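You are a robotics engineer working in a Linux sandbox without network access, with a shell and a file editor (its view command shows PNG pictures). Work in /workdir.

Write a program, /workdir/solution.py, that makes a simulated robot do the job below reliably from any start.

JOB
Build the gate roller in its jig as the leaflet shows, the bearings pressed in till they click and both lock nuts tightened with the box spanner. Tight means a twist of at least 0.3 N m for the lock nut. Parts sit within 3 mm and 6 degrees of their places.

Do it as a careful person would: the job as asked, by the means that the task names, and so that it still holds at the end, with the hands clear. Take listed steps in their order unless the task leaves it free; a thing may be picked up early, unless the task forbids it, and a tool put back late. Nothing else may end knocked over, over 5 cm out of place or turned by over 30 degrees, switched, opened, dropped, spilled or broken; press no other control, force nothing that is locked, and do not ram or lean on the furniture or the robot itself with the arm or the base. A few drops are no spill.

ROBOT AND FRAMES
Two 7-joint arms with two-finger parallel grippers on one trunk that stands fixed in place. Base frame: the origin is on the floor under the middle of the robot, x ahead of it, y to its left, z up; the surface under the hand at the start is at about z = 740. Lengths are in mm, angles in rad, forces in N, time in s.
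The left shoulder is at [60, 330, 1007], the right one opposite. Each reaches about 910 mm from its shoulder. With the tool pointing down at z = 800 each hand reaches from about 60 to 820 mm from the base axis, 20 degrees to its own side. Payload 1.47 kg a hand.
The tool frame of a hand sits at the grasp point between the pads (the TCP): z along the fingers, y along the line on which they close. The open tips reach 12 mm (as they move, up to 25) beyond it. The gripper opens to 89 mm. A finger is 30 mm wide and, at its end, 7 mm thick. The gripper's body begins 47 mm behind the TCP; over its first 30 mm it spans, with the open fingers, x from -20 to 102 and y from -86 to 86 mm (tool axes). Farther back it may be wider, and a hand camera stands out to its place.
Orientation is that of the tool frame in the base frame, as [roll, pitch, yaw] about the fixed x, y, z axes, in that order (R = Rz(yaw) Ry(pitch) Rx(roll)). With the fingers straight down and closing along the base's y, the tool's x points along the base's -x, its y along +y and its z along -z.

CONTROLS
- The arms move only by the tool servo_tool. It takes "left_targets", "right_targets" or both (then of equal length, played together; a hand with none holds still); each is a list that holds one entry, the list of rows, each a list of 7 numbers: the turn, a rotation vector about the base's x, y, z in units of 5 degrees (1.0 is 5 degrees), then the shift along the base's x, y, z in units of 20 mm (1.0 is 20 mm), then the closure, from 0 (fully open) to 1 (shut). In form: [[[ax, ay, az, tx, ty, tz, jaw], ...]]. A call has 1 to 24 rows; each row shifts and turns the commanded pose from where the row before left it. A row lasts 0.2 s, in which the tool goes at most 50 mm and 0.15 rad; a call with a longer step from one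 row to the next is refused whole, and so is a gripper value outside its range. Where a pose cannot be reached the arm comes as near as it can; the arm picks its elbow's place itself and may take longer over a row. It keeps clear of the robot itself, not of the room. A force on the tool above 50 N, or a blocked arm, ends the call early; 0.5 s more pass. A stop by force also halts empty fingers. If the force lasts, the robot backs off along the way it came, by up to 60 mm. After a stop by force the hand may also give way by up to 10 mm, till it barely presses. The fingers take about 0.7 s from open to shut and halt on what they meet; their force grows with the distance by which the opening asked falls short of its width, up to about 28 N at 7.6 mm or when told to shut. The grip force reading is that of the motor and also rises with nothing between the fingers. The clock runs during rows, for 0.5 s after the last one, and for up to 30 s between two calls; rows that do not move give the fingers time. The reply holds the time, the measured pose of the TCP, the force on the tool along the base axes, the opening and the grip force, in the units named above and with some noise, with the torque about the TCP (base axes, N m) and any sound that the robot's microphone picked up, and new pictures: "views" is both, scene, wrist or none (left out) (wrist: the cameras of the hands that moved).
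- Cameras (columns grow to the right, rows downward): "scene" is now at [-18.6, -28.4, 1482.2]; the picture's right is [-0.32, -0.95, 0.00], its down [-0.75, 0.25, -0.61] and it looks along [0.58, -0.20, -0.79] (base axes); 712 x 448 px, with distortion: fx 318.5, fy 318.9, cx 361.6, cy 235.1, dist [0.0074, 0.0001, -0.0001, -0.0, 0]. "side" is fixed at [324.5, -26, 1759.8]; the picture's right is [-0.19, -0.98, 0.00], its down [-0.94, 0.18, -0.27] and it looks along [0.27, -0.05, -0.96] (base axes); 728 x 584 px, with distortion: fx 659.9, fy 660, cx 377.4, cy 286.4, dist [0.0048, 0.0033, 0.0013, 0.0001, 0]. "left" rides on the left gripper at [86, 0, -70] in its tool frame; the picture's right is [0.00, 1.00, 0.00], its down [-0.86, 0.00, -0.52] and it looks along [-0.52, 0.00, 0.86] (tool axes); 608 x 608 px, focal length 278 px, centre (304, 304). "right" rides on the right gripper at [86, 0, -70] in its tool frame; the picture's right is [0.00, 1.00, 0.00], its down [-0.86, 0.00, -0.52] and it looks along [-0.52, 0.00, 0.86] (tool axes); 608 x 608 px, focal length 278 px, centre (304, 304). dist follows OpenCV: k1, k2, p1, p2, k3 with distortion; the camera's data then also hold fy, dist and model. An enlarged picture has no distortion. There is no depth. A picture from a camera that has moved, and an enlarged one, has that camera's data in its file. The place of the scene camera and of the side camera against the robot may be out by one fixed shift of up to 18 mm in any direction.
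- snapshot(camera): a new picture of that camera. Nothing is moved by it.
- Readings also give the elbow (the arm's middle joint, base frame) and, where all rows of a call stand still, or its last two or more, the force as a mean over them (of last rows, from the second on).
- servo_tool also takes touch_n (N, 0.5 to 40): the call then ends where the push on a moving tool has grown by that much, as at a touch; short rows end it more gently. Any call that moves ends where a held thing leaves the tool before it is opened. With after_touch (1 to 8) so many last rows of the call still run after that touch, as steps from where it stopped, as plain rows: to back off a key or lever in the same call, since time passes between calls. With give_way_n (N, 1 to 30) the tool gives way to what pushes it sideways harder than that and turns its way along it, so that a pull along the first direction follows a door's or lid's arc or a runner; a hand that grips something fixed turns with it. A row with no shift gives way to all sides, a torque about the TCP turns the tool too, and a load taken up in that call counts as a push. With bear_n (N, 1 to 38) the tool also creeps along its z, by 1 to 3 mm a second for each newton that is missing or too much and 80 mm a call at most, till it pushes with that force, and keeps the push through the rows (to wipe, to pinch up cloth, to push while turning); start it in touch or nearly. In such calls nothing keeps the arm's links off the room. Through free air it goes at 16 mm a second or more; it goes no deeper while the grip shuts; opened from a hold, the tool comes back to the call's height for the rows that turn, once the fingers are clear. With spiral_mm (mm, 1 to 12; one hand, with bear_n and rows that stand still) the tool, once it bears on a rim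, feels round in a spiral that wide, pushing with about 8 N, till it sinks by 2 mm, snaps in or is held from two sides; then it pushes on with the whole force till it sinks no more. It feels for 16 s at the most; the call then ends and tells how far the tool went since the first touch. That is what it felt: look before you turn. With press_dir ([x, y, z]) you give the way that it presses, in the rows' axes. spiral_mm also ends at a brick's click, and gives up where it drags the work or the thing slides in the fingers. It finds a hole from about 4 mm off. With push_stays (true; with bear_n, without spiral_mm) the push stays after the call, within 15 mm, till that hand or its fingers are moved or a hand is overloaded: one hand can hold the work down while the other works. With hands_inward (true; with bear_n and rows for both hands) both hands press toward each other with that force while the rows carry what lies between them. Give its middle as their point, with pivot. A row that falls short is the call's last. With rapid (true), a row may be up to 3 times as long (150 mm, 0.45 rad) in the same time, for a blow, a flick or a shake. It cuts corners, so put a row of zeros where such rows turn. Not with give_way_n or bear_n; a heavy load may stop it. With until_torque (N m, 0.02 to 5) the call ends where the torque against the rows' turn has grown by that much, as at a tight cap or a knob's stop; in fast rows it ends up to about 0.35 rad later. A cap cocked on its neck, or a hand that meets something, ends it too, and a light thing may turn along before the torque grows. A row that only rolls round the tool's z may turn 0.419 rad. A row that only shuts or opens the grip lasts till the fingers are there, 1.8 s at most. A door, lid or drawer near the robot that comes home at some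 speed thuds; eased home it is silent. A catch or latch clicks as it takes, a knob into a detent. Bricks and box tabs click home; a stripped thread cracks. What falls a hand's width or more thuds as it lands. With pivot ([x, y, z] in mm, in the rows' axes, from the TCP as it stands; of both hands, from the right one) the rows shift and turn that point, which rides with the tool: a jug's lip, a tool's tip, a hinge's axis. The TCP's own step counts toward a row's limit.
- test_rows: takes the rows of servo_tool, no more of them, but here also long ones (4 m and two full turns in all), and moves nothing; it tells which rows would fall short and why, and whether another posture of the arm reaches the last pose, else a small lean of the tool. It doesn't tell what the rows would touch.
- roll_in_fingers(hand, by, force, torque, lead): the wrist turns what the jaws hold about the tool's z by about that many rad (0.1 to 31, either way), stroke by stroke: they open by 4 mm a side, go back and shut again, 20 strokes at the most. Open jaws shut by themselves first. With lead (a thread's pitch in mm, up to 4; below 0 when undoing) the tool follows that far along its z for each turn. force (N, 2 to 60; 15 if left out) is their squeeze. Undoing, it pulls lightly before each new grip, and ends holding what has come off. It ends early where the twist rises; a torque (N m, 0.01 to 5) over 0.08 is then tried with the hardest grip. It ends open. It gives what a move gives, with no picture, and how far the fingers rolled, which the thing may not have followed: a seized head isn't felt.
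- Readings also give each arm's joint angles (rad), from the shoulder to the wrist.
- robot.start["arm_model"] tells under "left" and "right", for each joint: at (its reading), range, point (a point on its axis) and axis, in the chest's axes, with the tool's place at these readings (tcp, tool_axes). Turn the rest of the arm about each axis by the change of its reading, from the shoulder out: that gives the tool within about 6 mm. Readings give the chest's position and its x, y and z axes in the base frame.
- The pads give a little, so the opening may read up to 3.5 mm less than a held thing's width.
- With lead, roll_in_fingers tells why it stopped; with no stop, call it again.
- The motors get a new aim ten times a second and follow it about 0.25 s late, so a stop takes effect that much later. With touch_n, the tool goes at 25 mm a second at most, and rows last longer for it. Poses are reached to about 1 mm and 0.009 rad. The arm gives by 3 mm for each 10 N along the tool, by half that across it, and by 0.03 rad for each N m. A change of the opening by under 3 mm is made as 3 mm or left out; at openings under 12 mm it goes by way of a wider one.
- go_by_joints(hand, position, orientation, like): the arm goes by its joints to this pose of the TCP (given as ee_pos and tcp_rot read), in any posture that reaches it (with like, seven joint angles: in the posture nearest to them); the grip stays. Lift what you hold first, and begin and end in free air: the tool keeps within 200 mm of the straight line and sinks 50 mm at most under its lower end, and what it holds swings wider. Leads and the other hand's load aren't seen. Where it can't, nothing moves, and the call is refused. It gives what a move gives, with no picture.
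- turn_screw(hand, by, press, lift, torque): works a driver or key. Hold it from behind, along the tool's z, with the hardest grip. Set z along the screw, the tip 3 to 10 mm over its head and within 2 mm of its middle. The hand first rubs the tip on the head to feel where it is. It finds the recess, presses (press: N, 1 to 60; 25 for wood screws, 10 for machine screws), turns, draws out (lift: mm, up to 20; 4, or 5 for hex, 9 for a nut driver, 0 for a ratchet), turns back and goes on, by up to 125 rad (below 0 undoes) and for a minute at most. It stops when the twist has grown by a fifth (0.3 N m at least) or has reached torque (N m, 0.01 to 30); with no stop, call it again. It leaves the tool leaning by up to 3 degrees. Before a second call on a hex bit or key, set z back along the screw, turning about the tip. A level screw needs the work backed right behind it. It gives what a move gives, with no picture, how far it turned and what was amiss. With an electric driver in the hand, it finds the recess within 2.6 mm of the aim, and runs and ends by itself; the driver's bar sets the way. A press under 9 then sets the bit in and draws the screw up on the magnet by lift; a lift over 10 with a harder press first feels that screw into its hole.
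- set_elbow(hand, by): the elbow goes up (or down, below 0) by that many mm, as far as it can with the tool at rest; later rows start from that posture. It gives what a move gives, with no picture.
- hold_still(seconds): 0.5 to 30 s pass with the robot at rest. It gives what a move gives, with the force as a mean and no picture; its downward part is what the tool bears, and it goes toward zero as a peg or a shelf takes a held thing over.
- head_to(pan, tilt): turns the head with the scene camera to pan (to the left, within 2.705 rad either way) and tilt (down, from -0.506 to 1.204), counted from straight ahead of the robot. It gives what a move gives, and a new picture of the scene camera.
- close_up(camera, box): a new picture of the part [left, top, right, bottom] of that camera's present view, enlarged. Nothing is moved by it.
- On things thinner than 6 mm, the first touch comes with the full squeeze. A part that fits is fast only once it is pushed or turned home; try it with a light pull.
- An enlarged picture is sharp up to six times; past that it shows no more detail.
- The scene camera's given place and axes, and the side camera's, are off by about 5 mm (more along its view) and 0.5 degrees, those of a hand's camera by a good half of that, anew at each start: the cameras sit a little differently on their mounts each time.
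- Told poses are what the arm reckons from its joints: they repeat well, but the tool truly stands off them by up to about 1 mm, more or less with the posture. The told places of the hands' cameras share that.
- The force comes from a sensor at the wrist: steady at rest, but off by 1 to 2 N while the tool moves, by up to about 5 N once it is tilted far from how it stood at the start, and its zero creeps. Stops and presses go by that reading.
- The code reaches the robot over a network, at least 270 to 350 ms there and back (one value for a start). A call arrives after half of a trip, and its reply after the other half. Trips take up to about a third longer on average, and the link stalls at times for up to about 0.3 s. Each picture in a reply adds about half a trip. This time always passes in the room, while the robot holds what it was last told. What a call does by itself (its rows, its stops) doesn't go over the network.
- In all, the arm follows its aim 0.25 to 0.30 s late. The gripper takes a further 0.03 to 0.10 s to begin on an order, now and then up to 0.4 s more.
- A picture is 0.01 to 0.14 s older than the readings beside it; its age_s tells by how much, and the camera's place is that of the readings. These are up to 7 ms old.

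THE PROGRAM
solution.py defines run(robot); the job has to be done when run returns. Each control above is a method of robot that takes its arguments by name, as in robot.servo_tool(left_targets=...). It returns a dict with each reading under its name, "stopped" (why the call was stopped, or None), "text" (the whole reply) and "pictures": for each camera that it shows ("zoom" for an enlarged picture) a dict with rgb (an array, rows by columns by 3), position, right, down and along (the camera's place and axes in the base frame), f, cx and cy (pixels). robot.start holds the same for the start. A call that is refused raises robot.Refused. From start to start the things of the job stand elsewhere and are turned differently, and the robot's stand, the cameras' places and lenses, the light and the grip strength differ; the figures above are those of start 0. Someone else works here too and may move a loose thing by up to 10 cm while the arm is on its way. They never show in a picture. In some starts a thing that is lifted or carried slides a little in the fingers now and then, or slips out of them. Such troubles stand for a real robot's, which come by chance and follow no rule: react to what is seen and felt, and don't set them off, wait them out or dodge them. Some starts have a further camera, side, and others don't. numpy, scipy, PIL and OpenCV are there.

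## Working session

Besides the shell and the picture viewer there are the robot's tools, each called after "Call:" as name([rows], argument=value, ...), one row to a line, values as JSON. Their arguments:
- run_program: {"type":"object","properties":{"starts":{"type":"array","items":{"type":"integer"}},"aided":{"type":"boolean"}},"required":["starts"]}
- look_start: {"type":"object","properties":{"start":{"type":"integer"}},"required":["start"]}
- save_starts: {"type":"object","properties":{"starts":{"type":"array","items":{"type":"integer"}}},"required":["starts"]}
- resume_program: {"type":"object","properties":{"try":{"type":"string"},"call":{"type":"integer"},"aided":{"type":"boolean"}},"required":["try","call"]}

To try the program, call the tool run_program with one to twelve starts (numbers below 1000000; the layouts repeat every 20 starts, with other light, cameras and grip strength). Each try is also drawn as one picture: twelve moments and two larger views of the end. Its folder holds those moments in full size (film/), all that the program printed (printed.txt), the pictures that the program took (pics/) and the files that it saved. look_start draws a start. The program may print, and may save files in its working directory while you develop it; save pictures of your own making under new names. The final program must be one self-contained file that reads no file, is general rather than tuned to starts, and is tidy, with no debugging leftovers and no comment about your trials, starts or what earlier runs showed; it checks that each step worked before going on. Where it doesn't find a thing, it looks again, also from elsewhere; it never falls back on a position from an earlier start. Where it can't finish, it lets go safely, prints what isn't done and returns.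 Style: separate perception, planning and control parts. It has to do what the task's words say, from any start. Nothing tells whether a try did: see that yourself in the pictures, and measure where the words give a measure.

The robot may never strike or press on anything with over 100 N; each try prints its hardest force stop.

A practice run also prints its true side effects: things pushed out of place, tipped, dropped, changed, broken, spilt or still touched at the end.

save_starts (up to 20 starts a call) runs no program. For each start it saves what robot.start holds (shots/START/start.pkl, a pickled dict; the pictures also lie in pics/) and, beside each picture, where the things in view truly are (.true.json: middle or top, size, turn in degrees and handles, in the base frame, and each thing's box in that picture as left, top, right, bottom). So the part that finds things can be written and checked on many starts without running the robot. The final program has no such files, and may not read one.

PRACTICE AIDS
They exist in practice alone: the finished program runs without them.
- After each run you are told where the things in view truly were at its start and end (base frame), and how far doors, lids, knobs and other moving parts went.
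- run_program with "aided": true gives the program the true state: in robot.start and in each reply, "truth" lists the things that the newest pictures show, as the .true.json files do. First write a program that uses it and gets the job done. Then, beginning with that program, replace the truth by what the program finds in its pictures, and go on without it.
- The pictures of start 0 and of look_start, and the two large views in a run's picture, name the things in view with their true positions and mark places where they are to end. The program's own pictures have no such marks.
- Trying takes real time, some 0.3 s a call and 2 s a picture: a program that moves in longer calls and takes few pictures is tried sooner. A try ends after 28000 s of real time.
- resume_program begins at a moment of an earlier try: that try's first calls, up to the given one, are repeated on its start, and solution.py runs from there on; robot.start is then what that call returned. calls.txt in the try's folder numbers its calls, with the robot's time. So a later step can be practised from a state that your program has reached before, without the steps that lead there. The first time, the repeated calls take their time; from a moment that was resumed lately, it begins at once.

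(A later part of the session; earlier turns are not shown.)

```bash
cd /workdir && wc -l src/*.py dev/*.py && cat src/a_geometry.py src/a_parts.py
```

```text
   189 src/a_geometry.py
   132 src/a_parts.py
   251 src/b_view.py
   182 src/c_find.py
   383 src/d_plan.py
   133 src/e_control.py
   127 src/f_cell.py
   125 src/g_hands.py
   227 src/h_job.py
    47 dev/cal0.py
    41 dev/e1.py
    38 dev/e2.py
    39 dev/e3.py
    17 dev/e4.py
    18 dev/e5.py
    21 dev/e6.py
    16 dev/e7.py
    19 dev/fits.py
    41 dev/ld.py
    55 dev/log.py
    25 dev/m0.py
    19 dev/m1.py
     7 dev/m2.py
     8 dev/m3.py
    34 dev/m4.py
     8 dev/m5.py
    23 dev/m6.py
    16 dev/m7.py
    14 dev/m8.py
     6 dev/r1.py
     5 dev/r2.py
    13 dev/t1.py
    18 dev/t2.py
    16 dev/t3.py
    14 dev/t4.py
    36 dev/x0.py
  2363 total
"""Builds the gate roller in its jig, as the leaflet shows.

The file has five parts: measures, perception (hand cameras only), planning
(reach, clearance, choice of grip), control (the arms) and the job itself.
Lengths are in mm, angles in rad, forces in N.
"""
import functools
import itertools

import cv2
import numpy as np
from scipy.optimize import least_squares
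from scipy.spatial.transform import Rotation

# =============================================================================
# Measures
# =============================================================================

UP = np.array([0.0, 0.0, 1.0])


def turn(vector):
    """Rotation matrix of a rotation vector."""
    return Rotation.from_rotvec(vector).as_matrix()


def turn_between(start, end):
    """Rotation vector, in base axes, that takes one rotation matrix to another."""
    return Rotation.from_matrix(end @ start.T).as_rotvec()


def wrap(angle, period=2 * np.pi):
    return (angle + period / 2) % period - period / 2


def flat_distance(a, b):
    return float(np.hypot(a[0] - b[0], a[1] - b[1]))


class Pose:
    """A frame: its origin p and its axes, the columns of R."""

    def __init__(self, p=(0, 0, 0), R=None):
        self.p = np.array(p, float)
        self.R = np.eye(3) if R is None else np.array(R, float)

    @staticmethod
    def level(p, yaw=0.0):
        return Pose(p, turn(UP * yaw))

    def __mul__(self, other):
        return Pose(self.p + self.R @ other.p, self.R @ other.R)

    def __call__(self, points):
        return np.asarray(points, float) @ self.R.T + self.p

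    def inverse(self):
        return Pose(-self.R.T @ self.p, self.R.T)

    def shifted(self, shift):
        return Pose(self.p + shift, self.R)

    def raised(self, height):
        return self.shifted(UP * height)

    def is_near(self, other, distance, angle):
        return np.linalg.norm(self.p - other.p) <= distance and np.linalg.norm(turn_between(self.R, other.R)) <= angle

    @property
    def yaw(self):
        return float(np.arctan2(self.R[1, 0], self.R[0, 0]))

    @property
    def tilt(self):
        """Angle of the z axis to the vertical, up or down."""
        return float(np.arccos(min(1.0, abs(self.R[2, 2]))))


def tool_axes(yaw, lean=0.0):
    """Fingers down, the camera's side toward yaw, the tips leaning toward the camera's side."""
    return turn([0, 0, yaw]) @ turn([0, -lean, 0]) @ turn([np.pi, 0, 0])


BENCH_Z = 740.0
SIGNS = {"left": 1, "right": -1}
SHOULDERS = {side: np.array([60.0, sign * 330.0, 1007.0]) for side, sign in SIGNS.items()}
FULL_OPENING = 88.8
FINGER_HALF_WIDTH = 15.0
HAND_CAMERA = Pose([86.2, 0.0, -70.5], turn([0, -0.5433, 0]) @ turn([0, 0, np.pi / 2]))
HAND_FOCAL, HAND_SIZE = 278.4, 608
CAMERA_AND_WRIST = np.array([[[38, -22, -95], [104, 22, -47]], [[-55, -55, -300], [55, 55, -150]]], float)


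def tip_reach(opening):
    """How far the finger tips stand out beyond the TCP at this opening."""
    return float(np.interp(opening, [0, 13, 22, 30, 40, 56, 71, 89], [24.3, 24.9, 24.9, 24.5, 23.8, 21.7, 18.3, 12.3]))


def gripper_boxes(opening):
    """The fingers, their links and the gripper's body as (low, high) corners in the tool frame."""
    inner, tip = opening / 2, tip_reach(opening)
    boxes = [([-38, -60, -150], [38, 60, -52])]
    for side in (-1, 1):
        for half, thick, start, end in ((15, 7, 0, 46), (9, 14, 8, 46), (15, 18, 37, 52), (15, 32, 47, 62), (15, 46, 57, 80)):
            ys = sorted((side * inner, side * (inner + thick)))
            boxes.append(([-half, ys[0], tip - end], [half, ys[1], tip - start]))
    return np.array(boxes, float)


def behind_gripper(tool, eye, opening, points):
    """Which of some points the gripper hides from an eye."""
    to_tool = tool.inverse()
    spans = (to_tool(points) - to_tool(eye))[:, None, None] + 1e-9
    shares = (gripper_boxes(opening) - to_tool(eye)) / spans
    enter, leave = shares.min(axis=2).max(axis=2), shares.max(axis=2).min(axis=2)
    return np.any((enter < leave) & (enter < 1.0) & (leave > 0.0), axis=1)


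class Edges:
    """Points on a part's edges, in its own frame, each with a tangent and a group name.

    An edge shows where just one of its two faces looks toward the camera. With
    one face given it is a plain edge of that face, with two a piece of outline.
    """

    def __init__(self, points, tangents, face=UP, other_face=0.0, group=""):
        self.points = np.array(points, float)
        self.tangents, self.face, self.other_face = (np.broadcast_to(each, self.points.shape)
                                                     for each in (tangents, face, other_face))
        self.groups = np.broadcast_to(group, len(self.points))

    def _columns(self):
        return self.points, self.tangents, self.face, self.other_face, self.groups

    def __add__(self, other):
        return Edges(*(np.concatenate(pair) for pair in zip(self._columns(), other._columns())))

    def where(self, chosen):
        return Edges(*(column[chosen] for column in self._columns()))

    def only(self, *groups):
        return self.where(np.isin(self.groups, groups))

    def shown_to(self, eye):
        return (np.sum(self.face * (eye - self.points), axis=1) > 0) ^ (np.sum(self.other_face * (eye - self.points), axis=1) > 0)

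    @staticmethod
    def circle(radius, centre=(0, 0, 0), count=48, slope=0.0, group=""):
        """A level circle; slope tilts the face beside it outward (above 0) or inward."""
        angles = (np.arange(count) + 0.5) * 2 * np.pi / count
        outward = np.column_stack([np.cos(angles), np.sin(angles), np.zeros(count)])
        return Edges(centre + radius * outward, np.cross(UP, outward), UP + slope * outward, group=group)

    @staticmethod
    def polygon(corners, z=0.0, spacing=3.0, outline_of=None, group=""):
        """A level polygon, counter-clockwise; outline_of is the normal of the face whose outline it is."""
        corners = np.column_stack([corners, np.full(len(corners), z)])
        points, tangents = [], []
        for start, end in zip(corners, np.roll(corners, -1, axis=0)):
            length = np.linalg.norm(end - start)
            count = max(2, int(length / spacing))
            points.append(start + np.outer((np.arange(count) + 0.5) / count, end - start))
            tangents.append(np.tile((end - start) / length, (count, 1)))
        points, tangents = np.vstack(points), np.vstack(tangents)
        if outline_of is None:
            return Edges(points, tangents, group=group)
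        return Edges(points, tangents, outline_of, np.cross(tangents, UP), group)

    @staticmethod
    def bar(radius, half_length, chamfer, group, facets=40):
        """The outline of a round bar along x, with chamfered ends."""
        along = np.array([1.0, 0.0, 0.0])
        spokes = np.array([[0, np.cos(a), np.sin(a)] for a in np.arange(2 * facets) * np.pi / facets])
        places = np.outer(np.linspace(4 - half_length, half_length - 4, 24), along)
        edges = [Edges(places + radius * spokes[i], along, spokes[i - 1], spokes[i + 1], group) for i in range(0, 2 * facets, 2)]
        for end in (along, -along):
            edges += [Edges(end * (half_length - chamfer) + radius * spokes, np.cross(along, spokes), end + spokes, spokes, group),
                      Edges(end * half_length + (radius - chamfer) * spokes, np.cross(along, spokes), end, end + spokes, group)]
        return joined(edges)


def joined(edges):
    first, *others = edges
    return sum(others, first)


def rectangle(x0, x1, y0, y1):
    return np.array([[x0, y0], [x1, y0], [x1, y1], [x0, y1]], float)


class Solid:
    """An upright box or cylinder in a thing's frame, reaching down from its top."""

    def __init__(self, centre, half, top, depth, radius=0.0):
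        self.centre = np.array([*centre, top - depth / 2], float)
        self.half, self.radius = np.array([*half, depth / 2], float), radius

    @staticmethod
    def post(centre, radius, top, depth):
        return Solid(centre, (0, 0), top, depth, radius)

    def distance(self, points):
        beyond = np.abs(points - self.centre) - self.half
        flat = (np.linalg.norm(np.maximum(beyond[..., :2], 0), axis=-1)
                + np.minimum(beyond[..., :2].max(axis=-1), 0) - self.radius)
        return (np.hypot(np.maximum(flat, 0), np.maximum(beyond[..., 2], 0))
                + np.minimum(np.maximum(flat, beyond[..., 2]), 0))


class Kind:
    """A kind of thing. Its frame sits in the middle of its top face, z up.

    height: of that face over the thing's foot; period: the turn after which it looks the same;
    colour: the cue that finds it; marks, blanks: patches (x, y, half x, half y, inner radius,
    outer radius) where that cue is present and absent.
    """

    def __init__(self, name, height, period, colour, marks, blanks, edges, solids):
        self.name, self.height, self.period, self.colour = name, height, period, colour
        self.marks, self.blanks, self.edges, self.solids = marks, blanks, edges, solids
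        self.radius = max(np.linalg.norm(np.abs(s.centre[:2]) + s.half[:2]) + s.radius for s in solids)
        self.size = max(self.radius, height)


class Thing:
    """A kind of thing at a pose; score tells how sure the cameras are of it."""

    def __init__(self, kind, pose, score=1.0):
        self.kind, self.pose, self.score = kind, pose, score

    def distance(self, points):
        local = self.pose.inverse()(points)
        return np.min([solid.distance(local) for solid in self.kind.solids], axis=0)


def band(inner, outer, x=0.0, y=0.0):
    return x, y, 0, 0, inner, outer


def slab(half_x, half_y, x=0.0, y=0.0, inner=-1.0, outer=0.1):
    return x, y, half_x, half_y, inner, outer


def ring_edges(outer, bore, chamfer):
    """The top of a ring whose rim and bore are both chamfered."""
    return (Edges.circle(outer - chamfer, count=72) + Edges.circle(outer, (0, 0, -chamfer), 36, slope=1.5)
            + Edges.circle(bore + chamfer) + Edges.circle(bore, (0, 0, -chamfer), 24, slope=-1.5))


def board(name, half, screws, period, solids, edges=()):
    """A wooden board that four screws hold to the bench."""
    places = rectangle(-screws[0], screws[0], -screws[1], screws[1])
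    outline = Edges.polygon(rectangle(-half[0], half[0], -half[1], half[1]), -0.4, 10, group="outline")
    return Kind(name, 12.0, period, "steel", [band(-1, 3.5, *place) for place in places],
                [band(5.5, 8, *place) for place in places],
                joined([outline, *(Edges.circle(3.75, (*place, 0.2), 20, group="screws") for place in places), *edges]),
                [Solid((0, 0), half, 0, 12), *solids])


def plate_outline():
    """The plates' outline against what lies behind them."""
    corners = rectangle(-74.9, 74.9, -28.9, 28.9)
    return Edges.polygon(corners, -0.4, 4, UP, "outline") + Edges.polygon(corners, -4.6, 4, -UP, "outline")


def stud_edges(places, height, flat, radius, group):
    return joined([Edges.circle(flat, (*place, height), 32, group=group)
                   + Edges.circle(radius, (*place, height - 1.7), 32, slope=1.5, group=group) for place in places])


def socket_arc(radius, z):
    """The parts of a circle on the spanner's socket that show past the ends of its handle."""
    circle = Edges.circle(radius, (0, 0, z), 140, slope=50, group="socket")
    return circle.where(np.abs(circle.points[:, 0]) > 0.65 * radius)


AXLES = np.array([[-45.0, 14.0], [45.0, 14.0]])
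PINS = np.array([[0.0, 10.0], [0.0, -16.0]])
AXLE_HEIGHT, PIN_HEIGHT, PEG_HEIGHT = 44.0, 22.0, 12.0
JIG_FLOOR = 14.0
THREAD_PITCH = 1.5
NUT_CORNERS = 9.8 * np.array([[np.cos(a), np.sin(a)] for a in np.arange(6) * np.pi / 3])

SPACER = Kind("brass spacer", 9.0, 0.0, "brass", [band(6.5, 10)], [band(-1, 3.5), band(14, 17)],
              ring_edges(11, 5.35, 0.8), [Solid.post((0, 0), 11, 0, 9)])
BEARING = Kind("ball bearing", 9.0, 0.0, "red", [band(8.5, 12)], [band(-1, 6), band(14.5, 17)],
               ring_edges(15, 5.25, 0.7) + Edges.circle(12.4, count=72) + Edges.circle(8.0, count=60),
               [Solid.post((0, 0), 15, 0, 9)])
WHEEL = Kind("grooved wheel", 18.0, 0.0, "steel", [band(17.5, 26)], [band(-1, 8), band(32, 37)],
             ring_edges(28, 15.2, 1.0), [Solid.post((0, 0), 28, 0, 18)])
NUT = Kind("lock nut", 9.7, np.pi / 3, "blue", [band(5.3, 7.4)], [band(-1, 2.5), band(10.5, 13)],
           Edges.circle(7.2, group="collar") + Edges.circle(5.3, group="collar")
           + Edges.circle(7.7, (0, 0, -1.7), slope=3.4, group="collar")
           + Edges.polygon(NUT_CORNERS, -1.7, 1.0, group="flats"), [Solid.post((0, 0), 9.8, 0, 9.7)])
BLOCK = Kind("stem block", 27.2, np.pi, "steel", [slab(10, 6), slab(2, 23, 8.5), slab(2, 23, -8.5)],
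             [slab(12, 25, inner=4, outer=9)],
             joined([Edges.polygon(rectangle(-11.7, 11.7, -24.7, 24.7), -0.2, 2, group="outline"),
                     *(Edges.circle(5.3, (0, y, 0), group="holes")
                       + Edges.circle(4.25, (0, y, -1), slope=-1.5, group="holes") for y in (-13, 13))]),
             [Solid((0, 0), (12, 25), 0, 27.2), Solid((0, -40), (6, 15.5), -7.6, 19.6)])
COVER = Kind("cover plate", 5.0, np.pi, "green", [slab(70, 25)], [slab(75, 29, inner=5, outer=14)],
             joined([plate_outline(), *(Edges.circle(5.5, (*place, 0), group="holes") for place in AXLES)]),
             [Solid((0, 0), (75, 29), 0, 5)])
PLATE = Kind("axle plate", 11.0, np.pi, "green", COVER.marks, COVER.blanks,
             plate_outline() + stud_edges(AXLES, AXLE_HEIGHT, 4, 5, "axles") + stud_edges(PINS, PIN_HEIGHT, 2.5, 4, "pins"),
             [Solid((0, 0), (75, 29), 0, 11), *(Solid.post(place, 5, AXLE_HEIGHT, 44) for place in AXLES),
              *(Solid.post(place, 4, PIN_HEIGHT, 22) for place in PINS)])
SPANNER = Kind("box spanner", 103.0, np.pi, "red", [slab(39, 7)], [slab(42, 9, inner=5, outer=11)],
               Edges.bar(9, 42, 2, "handle") + socket_arc(12, -103) + socket_arc(12, -77),
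               [Solid((0, 0), (42, 9), 9, 18), Solid.post((0, 0), 6, 0, 103), Solid.post((0, 0), 13.5, -62, 41)])
SPANNER_STAND = board("spanner stand", (25, 27), (17, 20), np.pi, [Solid.post((0, 0), 7.3, PEG_HEIGHT, PEG_HEIGHT)])
JIG = board("jig", (111.5, 49.5), (104, 42), np.pi, [Solid((0, 0), (90, 39), JIG_FLOOR + 4, 18)],
            [Edges.circle(10.3, (*place, JIG_FLOOR), group="holes") for place in AXLES])
RACK = board("plate rack", (84.5, 81.5), (77, 74), np.pi, [Solid((x, 0), (5, 72), 12, 12) for x in (-26.5, 26.5)],
             [Edges.polygon(rectangle(x - 5, x + 5, -68, 68), 12, 5) for x in (-26.5, 26.5)])
NUT_STAND = board("nut stand", (55, 22), (47, 14), np.pi,
                  [Solid.post((x, 0), radius, top, top) for x in (-25, 25) for radius, top in ((7, 8), (3.5, 11))])
LEAFLET = Kind("leaflet", 1.0, 2 * np.pi, "paper", [slab(210, 12, y=13)],
               [slab(210, 5, y=-7), slab(14, 12, 234, 8), slab(14, 12, -234, 8)], None,
               [Solid((0, 100 + 0.3 * z), (213, 100 - 0.3 * z), z + 10, z + 10) for z in range(0, 270, 15)])
```

```bash
cd /workdir && cat src/d_plan.py
```

```text
# =============================================================================
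# Planning
# =============================================================================

MOST_STRETCH = 640.0
MOST_WRIST_TURN = 2.85
MOST_LEAN = 1.25
HOVER = 25.0
APPROACH = 30.0
AIMING_HEIGHT = 13.0


class Scene:
    """The things on the bench as last seen: fixtures, loose parts, and parts that are built in."""

    def __init__(self):
        self.fixtures, self.loose, self.built = {}, [], []
        self.failed_holds = []

    def things(self):
        return [*self.fixtures.values(), *self.loose, *self.built]

    def clearance(self, points, margins=0.0, without=(), bench=True):
        """Least distance, beyond their margins, from points to the bench and to the things on it."""
        least = np.min(points[..., 2] - BENCH_Z - margins) if bench else np.inf
        low, high = points.reshape(-1, 3).min(axis=0), points.reshape(-1, 3).max(axis=0)
        for thing in self.things():
            if least >= 0 and thing not in without and flat_distance(thing.pose.p, np.clip(thing.pose.p, low, high)) < thing.kind.size + 30:
                least = min(least, np.min(thing.distance(points) - margins))
        return float(least)


def bearing_from_shoulder(side, point):
    return float(np.arctan2(point[1] - SHOULDERS[side][1], point[0] - SHOULDERS[side][0]))


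def nearest_side(point):
    return min(SHOULDERS, key=lambda side: flat_distance(SHOULDERS[side], point))


def wrist_turn(side, pose):
    """The tool's yaw from facing outward; the last joint's dead side lies at half a turn."""
    return wrap(pose.yaw - bearing_from_shoulder(side, pose.p))


def stretch(side, pose):
    """Least distance from shoulder to wrist with the tool at this pose."""
    axis = pose.R[:, 2]
    span = pose.p - 247.0 * axis - SHOULDERS[side]
    along = span @ axis
    return float(np.hypot(along, np.linalg.norm(span - along * axis) - 76.0))


def may_lean(side, pose):
    """The tool may lean some way in any direction, and far if it points away from the shoulder."""
    x, y, z = pose.R[:, 2]
    is_outward = abs(wrap(np.arctan2(y, x) - bearing_from_shoulder(side, pose.p))) < 0.9
    return -z >= np.cos(MOST_LEAN if is_outward else 0.65)


def reaches(side, *poses):
    return all(stretch(side, pose) <= MOST_STRETCH and abs(wrist_turn(side, pose)) <= MOST_WRIST_TURN and may_lean(side, pose)
               for pose in poses)


def drawn_in(side, pose):
    """A pose brought toward the shoulder as far as the arm's length asks."""
    excess = max(0.0, stretch(side, pose) - MOST_STRETCH)
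    return pose.shifted(turn(UP * bearing_from_shoulder(side, pose.p)) @ [-1.1 * excess, 0, 0])


def between(start, goal, pace, spin=0.14, swing=None):
    """Poses along a straight leg, on which the tool swings about the vertical by the angle given, or the short way."""
    swing = wrap(goal.yaw - start.yaw) if swing is None else swing
    lean = turn_between(start.R, turn(-UP * swing) @ goal.R)
    count = int(max(1, np.ceil(np.linalg.norm(goal.p - start.p) / pace), np.ceil((abs(swing) + np.linalg.norm(lean)) / spin)))
    return [Pose(start.p + (goal.p - start.p) * share, turn(UP * swing * share) @ turn(lean * share) @ start.R)
            for share in np.arange(1, count + 1) / count]


def box_points(low, high, spacing):
    """Points on the faces of a box."""
    axes = [np.linspace(a, b, int(np.ceil((b - a) / spacing)) + 1) for a, b in zip(low, high)]
    points = np.stack(np.meshgrid(*axes), axis=-1).reshape(-1, 3)
    return points[np.any((points == low) | (points == high), axis=1)]


@functools.lru_cache(maxsize=None)
def gripper_points(opening, slack):
    """Points on the gripper and its camera, with the fingers broader by some slack, and the room that each needs."""
    points, margins = [], []
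    for low, high in [*gripper_boxes(opening), *CAMERA_AND_WRIST]:
        is_finger = high[2] > tip_reach(opening) - 20
        wider = np.array([slack, slack, 0]) * is_finger
        points.append(box_points(low - wider, high + wider, 4.0 if is_finger else 11.0 if high[2] > -100 else 25.0))
        margins.append(np.full(len(points[-1]), 0.7 if is_finger else 2.0 + 2 * slack))
    return np.vstack(points), np.concatenate(margins)


@functools.lru_cache(maxsize=None)
def part_points(kind):
    """Points on the surface of a kind of part."""
    points = []
    for solid in kind.solids:
        half = solid.half + [solid.radius, solid.radius, 0]
        box = box_points(-half, half, 7.0)
        if solid.radius:
            box[:, :2] /= np.maximum(1, np.linalg.norm(box[:, :2], axis=1, keepdims=True) / solid.radius)
        points.append(solid.centre + box)
    return np.vstack(points)


def gripper_fits(scene, poses, opening, slack, without=()):
    points, margins = gripper_points(round(opening), slack)
    return all(scene.clearance(pose(points), margins, without) >= 0 for pose in poses)


def route(scene, side, start, wrist, goal, opening, load=None):
    """Poses up, across and down again, no higher than the things on the way ask. A load goes low and slowly.

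    The wrist, whose turn at the start is given, goes round by the side that its last joint allows.
    """
    swing = bearing_from_shoulder(side, goal.p) + wrist_turn(side, goal) - bearing_from_shoulder(side, start.p) - wrist
    line = [start, *between(start, goal, 30.0 if load is None else 20.0, 0.13, swing)]
    points = gripper_points(round(opening), 0.0)[0]
    if load is not None:
        points = np.vstack([points, load.pose(part_points(load.kind))])
    room = np.clip(min(scene.clearance(end(points)) for end in (start, goal)) - 0.5, 8.0, 15.0)

    def at(pose, height):
        return drawn_in(side, pose.raised(height - pose.p[2]))

    def least_height(pose):
        height = pose.p[2] if load is None else min(start.p[2], goal.p[2])
        while height < 1060 and scene.clearance(at(pose, height)(points)) < room:
            height += 6.0
        return height

    heights = [start.p[2], *map(least_height, line[1:-1]), goal.p[2]]
    return [at(pose, min(max(heights[:i + 2]), max(heights[max(0, i - 1):]))) for i, pose in enumerate(line)]


def clear_height(scene, thing):
    """How far a thing has to rise to be well clear of all others."""
    points = thing.pose(part_points(thing.kind))
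    return next((rise for rise in np.arange(HOVER, 90, 5.0) if scene.clearance(points + UP * rise, without=[thing]) > 8), 90.0)


def look_pose(scene, side, point, height, aside=0.0):
    """A pose with the camera over a point, or some way to the side of it."""
    outward = bearing_from_shoulder(side, point)
    for back, higher, lean in itertools.product((-10, 30, 70, 120), (0, 25, 50, 80), np.arange(0, 0.65, 0.15)):
        axes = tool_axes(outward, lean)
        pose = Pose(point + turn(UP * outward) @ [-back, aside, height + higher] - axes @ HAND_CAMERA.p, axes)
        if stretch(side, pose) < MOST_STRETCH - 10 and scene.clearance(pose(gripper_points(round(FULL_OPENING), 0.0)[0])) > 14:
            return pose
    return None


def sight_pose(scene, side, over, opening, load, marks):
    """A pose beside the one over a seat from which the camera sees some marks past the load, from as nearly above as it can."""
    hand = np.vstack([gripper_points(round(opening), 0.0)[0], load.pose(part_points(load.kind))])

    def cost(pose):
        eye = (pose * HAND_CAMERA).p
        rays = eye + (marks - eye) * np.linspace(0.2, 1.0, 30)[:, None, None]
        hidden = (Thing(load.kind, pose * load.pose).distance(rays).min(axis=0) < 5) | behind_gripper(pose, eye, opening, marks)
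        return 300 * hidden.mean() + flat_distance(eye, marks.mean(axis=0)) + 0.6 * np.linalg.norm(pose.p - over.p)

    poses = [over.shifted(turn(UP * over.yaw) @ [-back, aside, higher])
             for back in (0, 25, 45, 70, 95) for aside in (0, 35, -35, 60, -60) for higher in (0, 22, 45)]
    fitting = (pose for pose in sorted(poses, key=cost) if stretch(side, pose) <= MOST_STRETCH and scene.clearance(pose(hand)) > 9)
    return next(fitting, over)


class Seat:
    """A place for a kind of part, given in the frame of the thing that takes it, the anchor.

    depth: how far the part slides into it; period: the turn after which the part fits again, 0 for any;
    edges: those of the anchor by which the camera takes aim; short: how far above it the part is let go.
    """

    def __init__(self, kind, anchor, local, depth, period, edges=None, short=0.0):
        self.kind, self.anchor, self.local, self.depth = kind, anchor, local, depth
        self.period, self.edges, self.short = period, edges, short

    @property
    def pose(self):
        return self.local if self.anchor is None else self.anchor.pose * self.local

    def height_of(self, thing):
        """How far a thing stands above the seat if it is in line with it, else None."""
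        off = self.pose.inverse() * thing.pose
        is_turned = self.period > 0 and abs(wrap(off.yaw, self.period)) > 0.08
        return off.p[2] if np.hypot(*off.p[:2]) < 4 and off.R[2, 2] > np.cos(0.25) and not is_turned else None


def seats_on(plate):
    """The places on the axle plate, in the leaflet's order."""
    def seat(kind, place, top, studs, short=0.0):
        tips = PLATE.edges.where(np.linalg.norm(PLATE.edges.points[:, None, :2] - studs, axis=2).min(axis=1) < 6)
        depth = tips.points[:, 2].max() - top + kind.height
        return Seat(kind, plate, Pose([*place, top]), depth, 2 * np.pi * (len(studs) > 1), tips, short)

    def on_each_axle(kind, top, short=0.0):
        return [seat(kind, axle, top, [axle], short) for axle in AXLES]

    return [*on_each_axle(SPACER, 9), *on_each_axle(WHEEL, 18), *on_each_axle(BEARING, 18, short=9), *on_each_axle(SPACER, 27),
            seat(BLOCK, PINS.mean(axis=0), 27, PINS), seat(COVER, (0, 0), 32, AXLES), *on_each_axle(NUT, 41.7, short=9.8)]


class Handle:
    """Two opposite sides by which a kind of part can be taken.

    middle: the point midway between them; half: half the breadth and height of the patch that a finger bears on;
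    yaws: the ways the hand may face; depths, slides: how far beyond and beside the middle the finger tips may end.
    """

    def __init__(self, width, middle, half, yaws, depths, slides=(0,), play=12.0, cost=0.0):
        self.width, self.middle, self.yaws, self.depths = width, np.array(middle, float), yaws, depths
        self.slides, self.play, self.cost = sorted({*slides, *np.negative(slides)}), play, cost
        self.patch = np.array([[x * half[0], 0, z * half[1]] for x in np.linspace(-1, 1, 5) for z in np.linspace(-1, 1, 9)])

    def bearing_share(self, lean, depth, slide):
        """How much of the patch lies well inside a finger's pad."""
        across, _, along = (self.patch @ tool_axes(0, lean)).T
        return float(ramp(np.minimum(depth - along, FINGER_HALF_WIDTH - np.abs(across - slide)), 0, 2).mean())


ALL_ROUND, ALONG, ACROSS = np.arange(24) * np.pi / 12, (0.0, np.pi), (np.pi / 2, -np.pi / 2)
HANDLES = {
    SPACER: [Handle(22, (0, 0, -4.5), (0, 3.7), ALL_ROUND, (6, 3.2, 2, 0.8, -0.3), (0, 5, 9, 12))],
    BEARING: [Handle(30, (0, 0, -4.5), (0, 3.7), ALL_ROUND, (6, 3.2, 2, 0.8, -0.3), (0, 5, 9, 12))],
    WHEEL: [Handle(56, (0, 0, -9), (0, 8), ALL_ROUND, (7.7, 6.5, 5, 3, 0), (0, 4, 8))],
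    NUT: [Handle(17, (0, 0, -5.7), (4.9, 4), ALL_ROUND[::4], (3, 2, 1, 0), (0, 5, 9, 11, 13), 9.0),
          Handle(19.6, (0, 0, -5.7), (0, 4), ALL_ROUND[2::4], (4.5, 3, 2, 1, 0), (0, 5, 9, 11, 13), 9.0, cost=2.5)],
    BLOCK: [Handle(24, (0, -3, -7), (13, 7), ACROSS, (7, 3, 0.7, -1)),
            Handle(50, (0, 0, -3.5), (12, 3.5), ALONG, (3, 1.5, 0), (0, 3), cost=2.0),
            Handle(80.5, (0, -15.3, -13.6), (4, 4), ALONG, (7, 5, 3), (0, 5, 9), 8.0, cost=4.0)],
    PLATE: [Handle(8, (0, -3, 11), (13, 9), ACROSS, (8, 5, 2, -1, -4), play=16.0),
            Handle(34, (0, -3, 11), (0, 9), ALONG, (8, 5, 2, -1), (0, 5), cost=3.0),
            Handle(58, (0, 0, -2.5), (13, 2.5), ALONG, (6.5, 5, 3.5, 1.7), (0, 4), cost=4.0)],
    COVER: [Handle(58, (0, 0, -2.5), (13, 2.5), ALONG, (6.5, 5, 3.5, 1.7, 0), (0, 4, 8))],
    SPANNER: [Handle(18, (0, 0, 0), (13, 0), ALONG, (17, 7), play=20.0),
              Handle(12, (0, 0, -42), (0, 12), ACROSS, (5, 2.5, 0, -2), (0, 5, 9), 16.0, cost=2.0)],
}
LEANS = (0.05, -0.05, *np.arange(-31, 32) / 10)
# How far a part may be tilted when it is let go on the bench, and still come to rest upright.
RIGHTS_ITSELF = {SPACER: 0.6, BEARING: 0.6, WHEEL: 0.6, COVER: 0.6, NUT: 0.35, PLATE: 0.35, BLOCK: 0.2, SPANNER: 0.0}


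class Grip:
    """An arm's hold on a part: the tool's pose in the part's frame, and where the part is to go."""

    def __init__(self, side, handle, tool, lean, cost):
        self.side, self.handle, self.tool, self.lean, self.cost = side, handle, tool, lean, cost
        self.opening, self.goal = handle.width + handle.play, None

    @property
    def is_square(self):
        """Whether the wrist turns the part about its own axis, by its best handle."""
        return self.lean == 0 and self.handle.cost == 0 and flat_distance(self.tool.p, self.handle.middle) < 0.1


def awkwardness(side, pose):
    """Low for a hand that faces outward, leans little, and least of all inward or sideways."""
    outward, sideways, _ = turn(-UP * bearing_from_shoulder(side, pose.p)) @ pose.R[:, 2]
    return 0.15 * wrist_turn(side, pose) ** 2 + 2.5 * pose.tilt + 6 * sideways ** 2 + 6 * min(outward, 0) ** 2


def backed_off(pose, distance):
    """A tool pose moved upward in the plane of the fingers' pads."""
    way = UP - pose.R[:, 1] * pose.R[2, 1]
    return pose.shifted(distance * way / np.linalg.norm(way))


def grips_in_reach(scene, thing, sides, later_cost):
    """All holds on a thing that an arm reaches, the best first; later_cost tells what a lean will cost at the far end."""
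    grips = []
    for handle, lean in itertools.product(HANDLES[thing.kind], LEANS):
        if later_cost(lean) == np.inf:
            continue
        tips = [(depth, slide, handle.bearing_share(lean, depth, slide)) for depth in handle.depths for slide in handle.slides]
        for side, yaw in itertools.product(sides, handle.yaws):
            middle = Pose(handle.middle, tool_axes(yaw, lean)) * Pose(-UP * tip_reach(handle.width))
            taking = thing.pose * middle
            if not may_lean(side, taking) or stretch(side, taking) > MOST_STRETCH + 15:
                continue
            cost = (handle.cost + awkwardness(side, taking) + later_cost(lean) + 0.7 * (side != sides[0])
                    + 2.0 * sum(taking.is_near(failed, 20, 0.3) for failed in scene.failed_holds))
            grips += [Grip(side, handle, middle * Pose((slide, 0, depth)), lean, cost + 0.01 * (slide ** 2 - depth) + 4 * (1 - share))
                      for depth, slide, share in tips if share > 0.25]
    return sorted(grips, key=lambda grip: grip.cost)


def can_take(scene, thing, grip, slack):
    taking = thing.pose * grip.tool
    way_in = [backed_off(taking, distance) for distance in (0, 8, 18, APPROACH)]
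    return (gripper_fits(scene, [taking], grip.handle.width, slack, [thing])
            and reaches(grip.side, taking, way_in[-1], taking.raised(HOVER))
            and gripper_fits(scene, way_in, grip.opening, slack))


def same_poses(pose, period):
    """The poses that a part with this period of symmetry may take in a place."""
    return [turned(pose, yaw) for yaw in np.arange(0, 2 * np.pi - 0.01, period or np.pi / 12)]


def grip_for_seat(scene, thing, seat, sides, square=False):
    """The best hold with which an arm can both take a thing and bring it down into a seat, or None."""
    goals, lead_in = same_poses(seat.pose.raised(seat.short), seat.period), seat.depth - seat.short + AIMING_HEIGHT
    grips = grips_in_reach(scene, thing, sides, lambda lean: 2.5 * abs(lean) if abs(lean) < 0.75 else np.inf)
    for slack in (3.0, 1.0):
        best, least = None, np.inf
        for grip in grips:
            if grip.cost >= least - 0.3:
                break
            if (square and not grip.is_square) or not can_take(scene, thing, grip, slack):
                continue
            for goal in sorted(goals, key=lambda pose: awkwardness(grip.side, pose * grip.tool))[:8]:
                leaving = goal * grip.tool
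                cost = grip.cost + awkwardness(grip.side, leaving) - 2.5 * leaving.tilt
                if (cost < least and reaches(grip.side, leaving, leaving.raised(lead_in))
                        and gripper_fits(scene, [leaving, leaving.raised(10)], grip.handle.width + 6, 1.0, [thing])):
                    best, least, grip.goal = grip, cost, goal
        if best is not None:
            return best
    return None


def setting_down(kind, lean):
    """For a part held with this lean to its axis: the cost and the tool's lean of the best way to set it on the bench.

    Upright is best; failing that it goes on its side, from where another hold can right it.
    """
    ways = [(np.inf, 0.0)]
    for attitude, allowance in ((0, RIGHTS_ITSELF[kind]), (np.pi / 2, 0.05), (-np.pi / 2, 0.05), (np.pi, 0.05)):
        wanted = wrap(lean - attitude)
        possible = float(np.clip(wanted, -0.4, np.clip(wanted - allowance, 0.9, MOST_LEAN - 0.01)))
        if abs(wanted - possible) <= allowance + 1e-6:
            ways.append((12 * abs(attitude) + 2.5 * abs(possible) + 7 * abs(wanted - possible), possible))
    return min(ways)


def grip_for_bench(scene, thing, sides):
    """The best hold with which an arm can take a thing and set it down as nearly upright as may be, or None."""
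    grips = grips_in_reach(scene, thing, sides, functools.lru_cache(None)(lambda lean: setting_down(thing.kind, lean)[0]))
    tight = None
    for grip in grips:
        if tight is not None and grip.cost > tight.cost + 2.0:
            break
        if can_take(scene, thing, grip, 0.5):
            tight = tight or grip
            if can_take(scene, thing, grip, 2.5):
                return grip
    return tight


def bench_pose(scene, side, load, opening):
    """A tool pose that sets a load down on a bare part of the bench, within easy reach of both arms; or None."""
    up = load.pose.R[:, 2]
    lean = float(np.arctan2(up[0], -up[2]))
    cost, tool_lean = setting_down(load.kind, lean)
    attitude = turn([0, lean - tool_lean if cost < np.inf else 0, 0])
    levelled = tool_axes(0, lean if cost < np.inf else 0)
    axes = attitude @ turn([np.arcsin(levelled[1] @ up), 0, 0]) @ levelled
    part = load.pose(part_points(load.kind))
    hand = np.vstack([gripper_points(round(opening), 0.0)[0], part])

    def worth(spot):
        room = min(np.min(thing.distance(spot + UP * 5)) for thing in scene.things()) - np.ptp(part, axis=0).max() / 2
        far = max(flat_distance(spot, shoulder) for shoulder in SHOULDERS.values())
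        return 5 * min(room, 60) - abs(flat_distance(spot, SHOULDERS[side]) - 510) - 2 * max(far, 600)

    spots = [np.array([x, y, BENCH_Z]) for x in range(400, 701, 25) for y in range(-300, 301, 25)]
    for spot, swing in itertools.product(sorted(spots, key=worth, reverse=True), (0, 0.5, -0.5)):
        pose = Pose(R=turn(UP * (bearing_from_shoulder(side, spot) + swing)) @ axes)
        pose = pose.shifted(spot - [*pose(part).mean(axis=0)[:2], pose(hand)[:, 2].min()])
        if reaches(side, pose, pose.raised(HOVER)) and scene.clearance(pose(hand), bench=False) > 12:
            return pose
    return None
```

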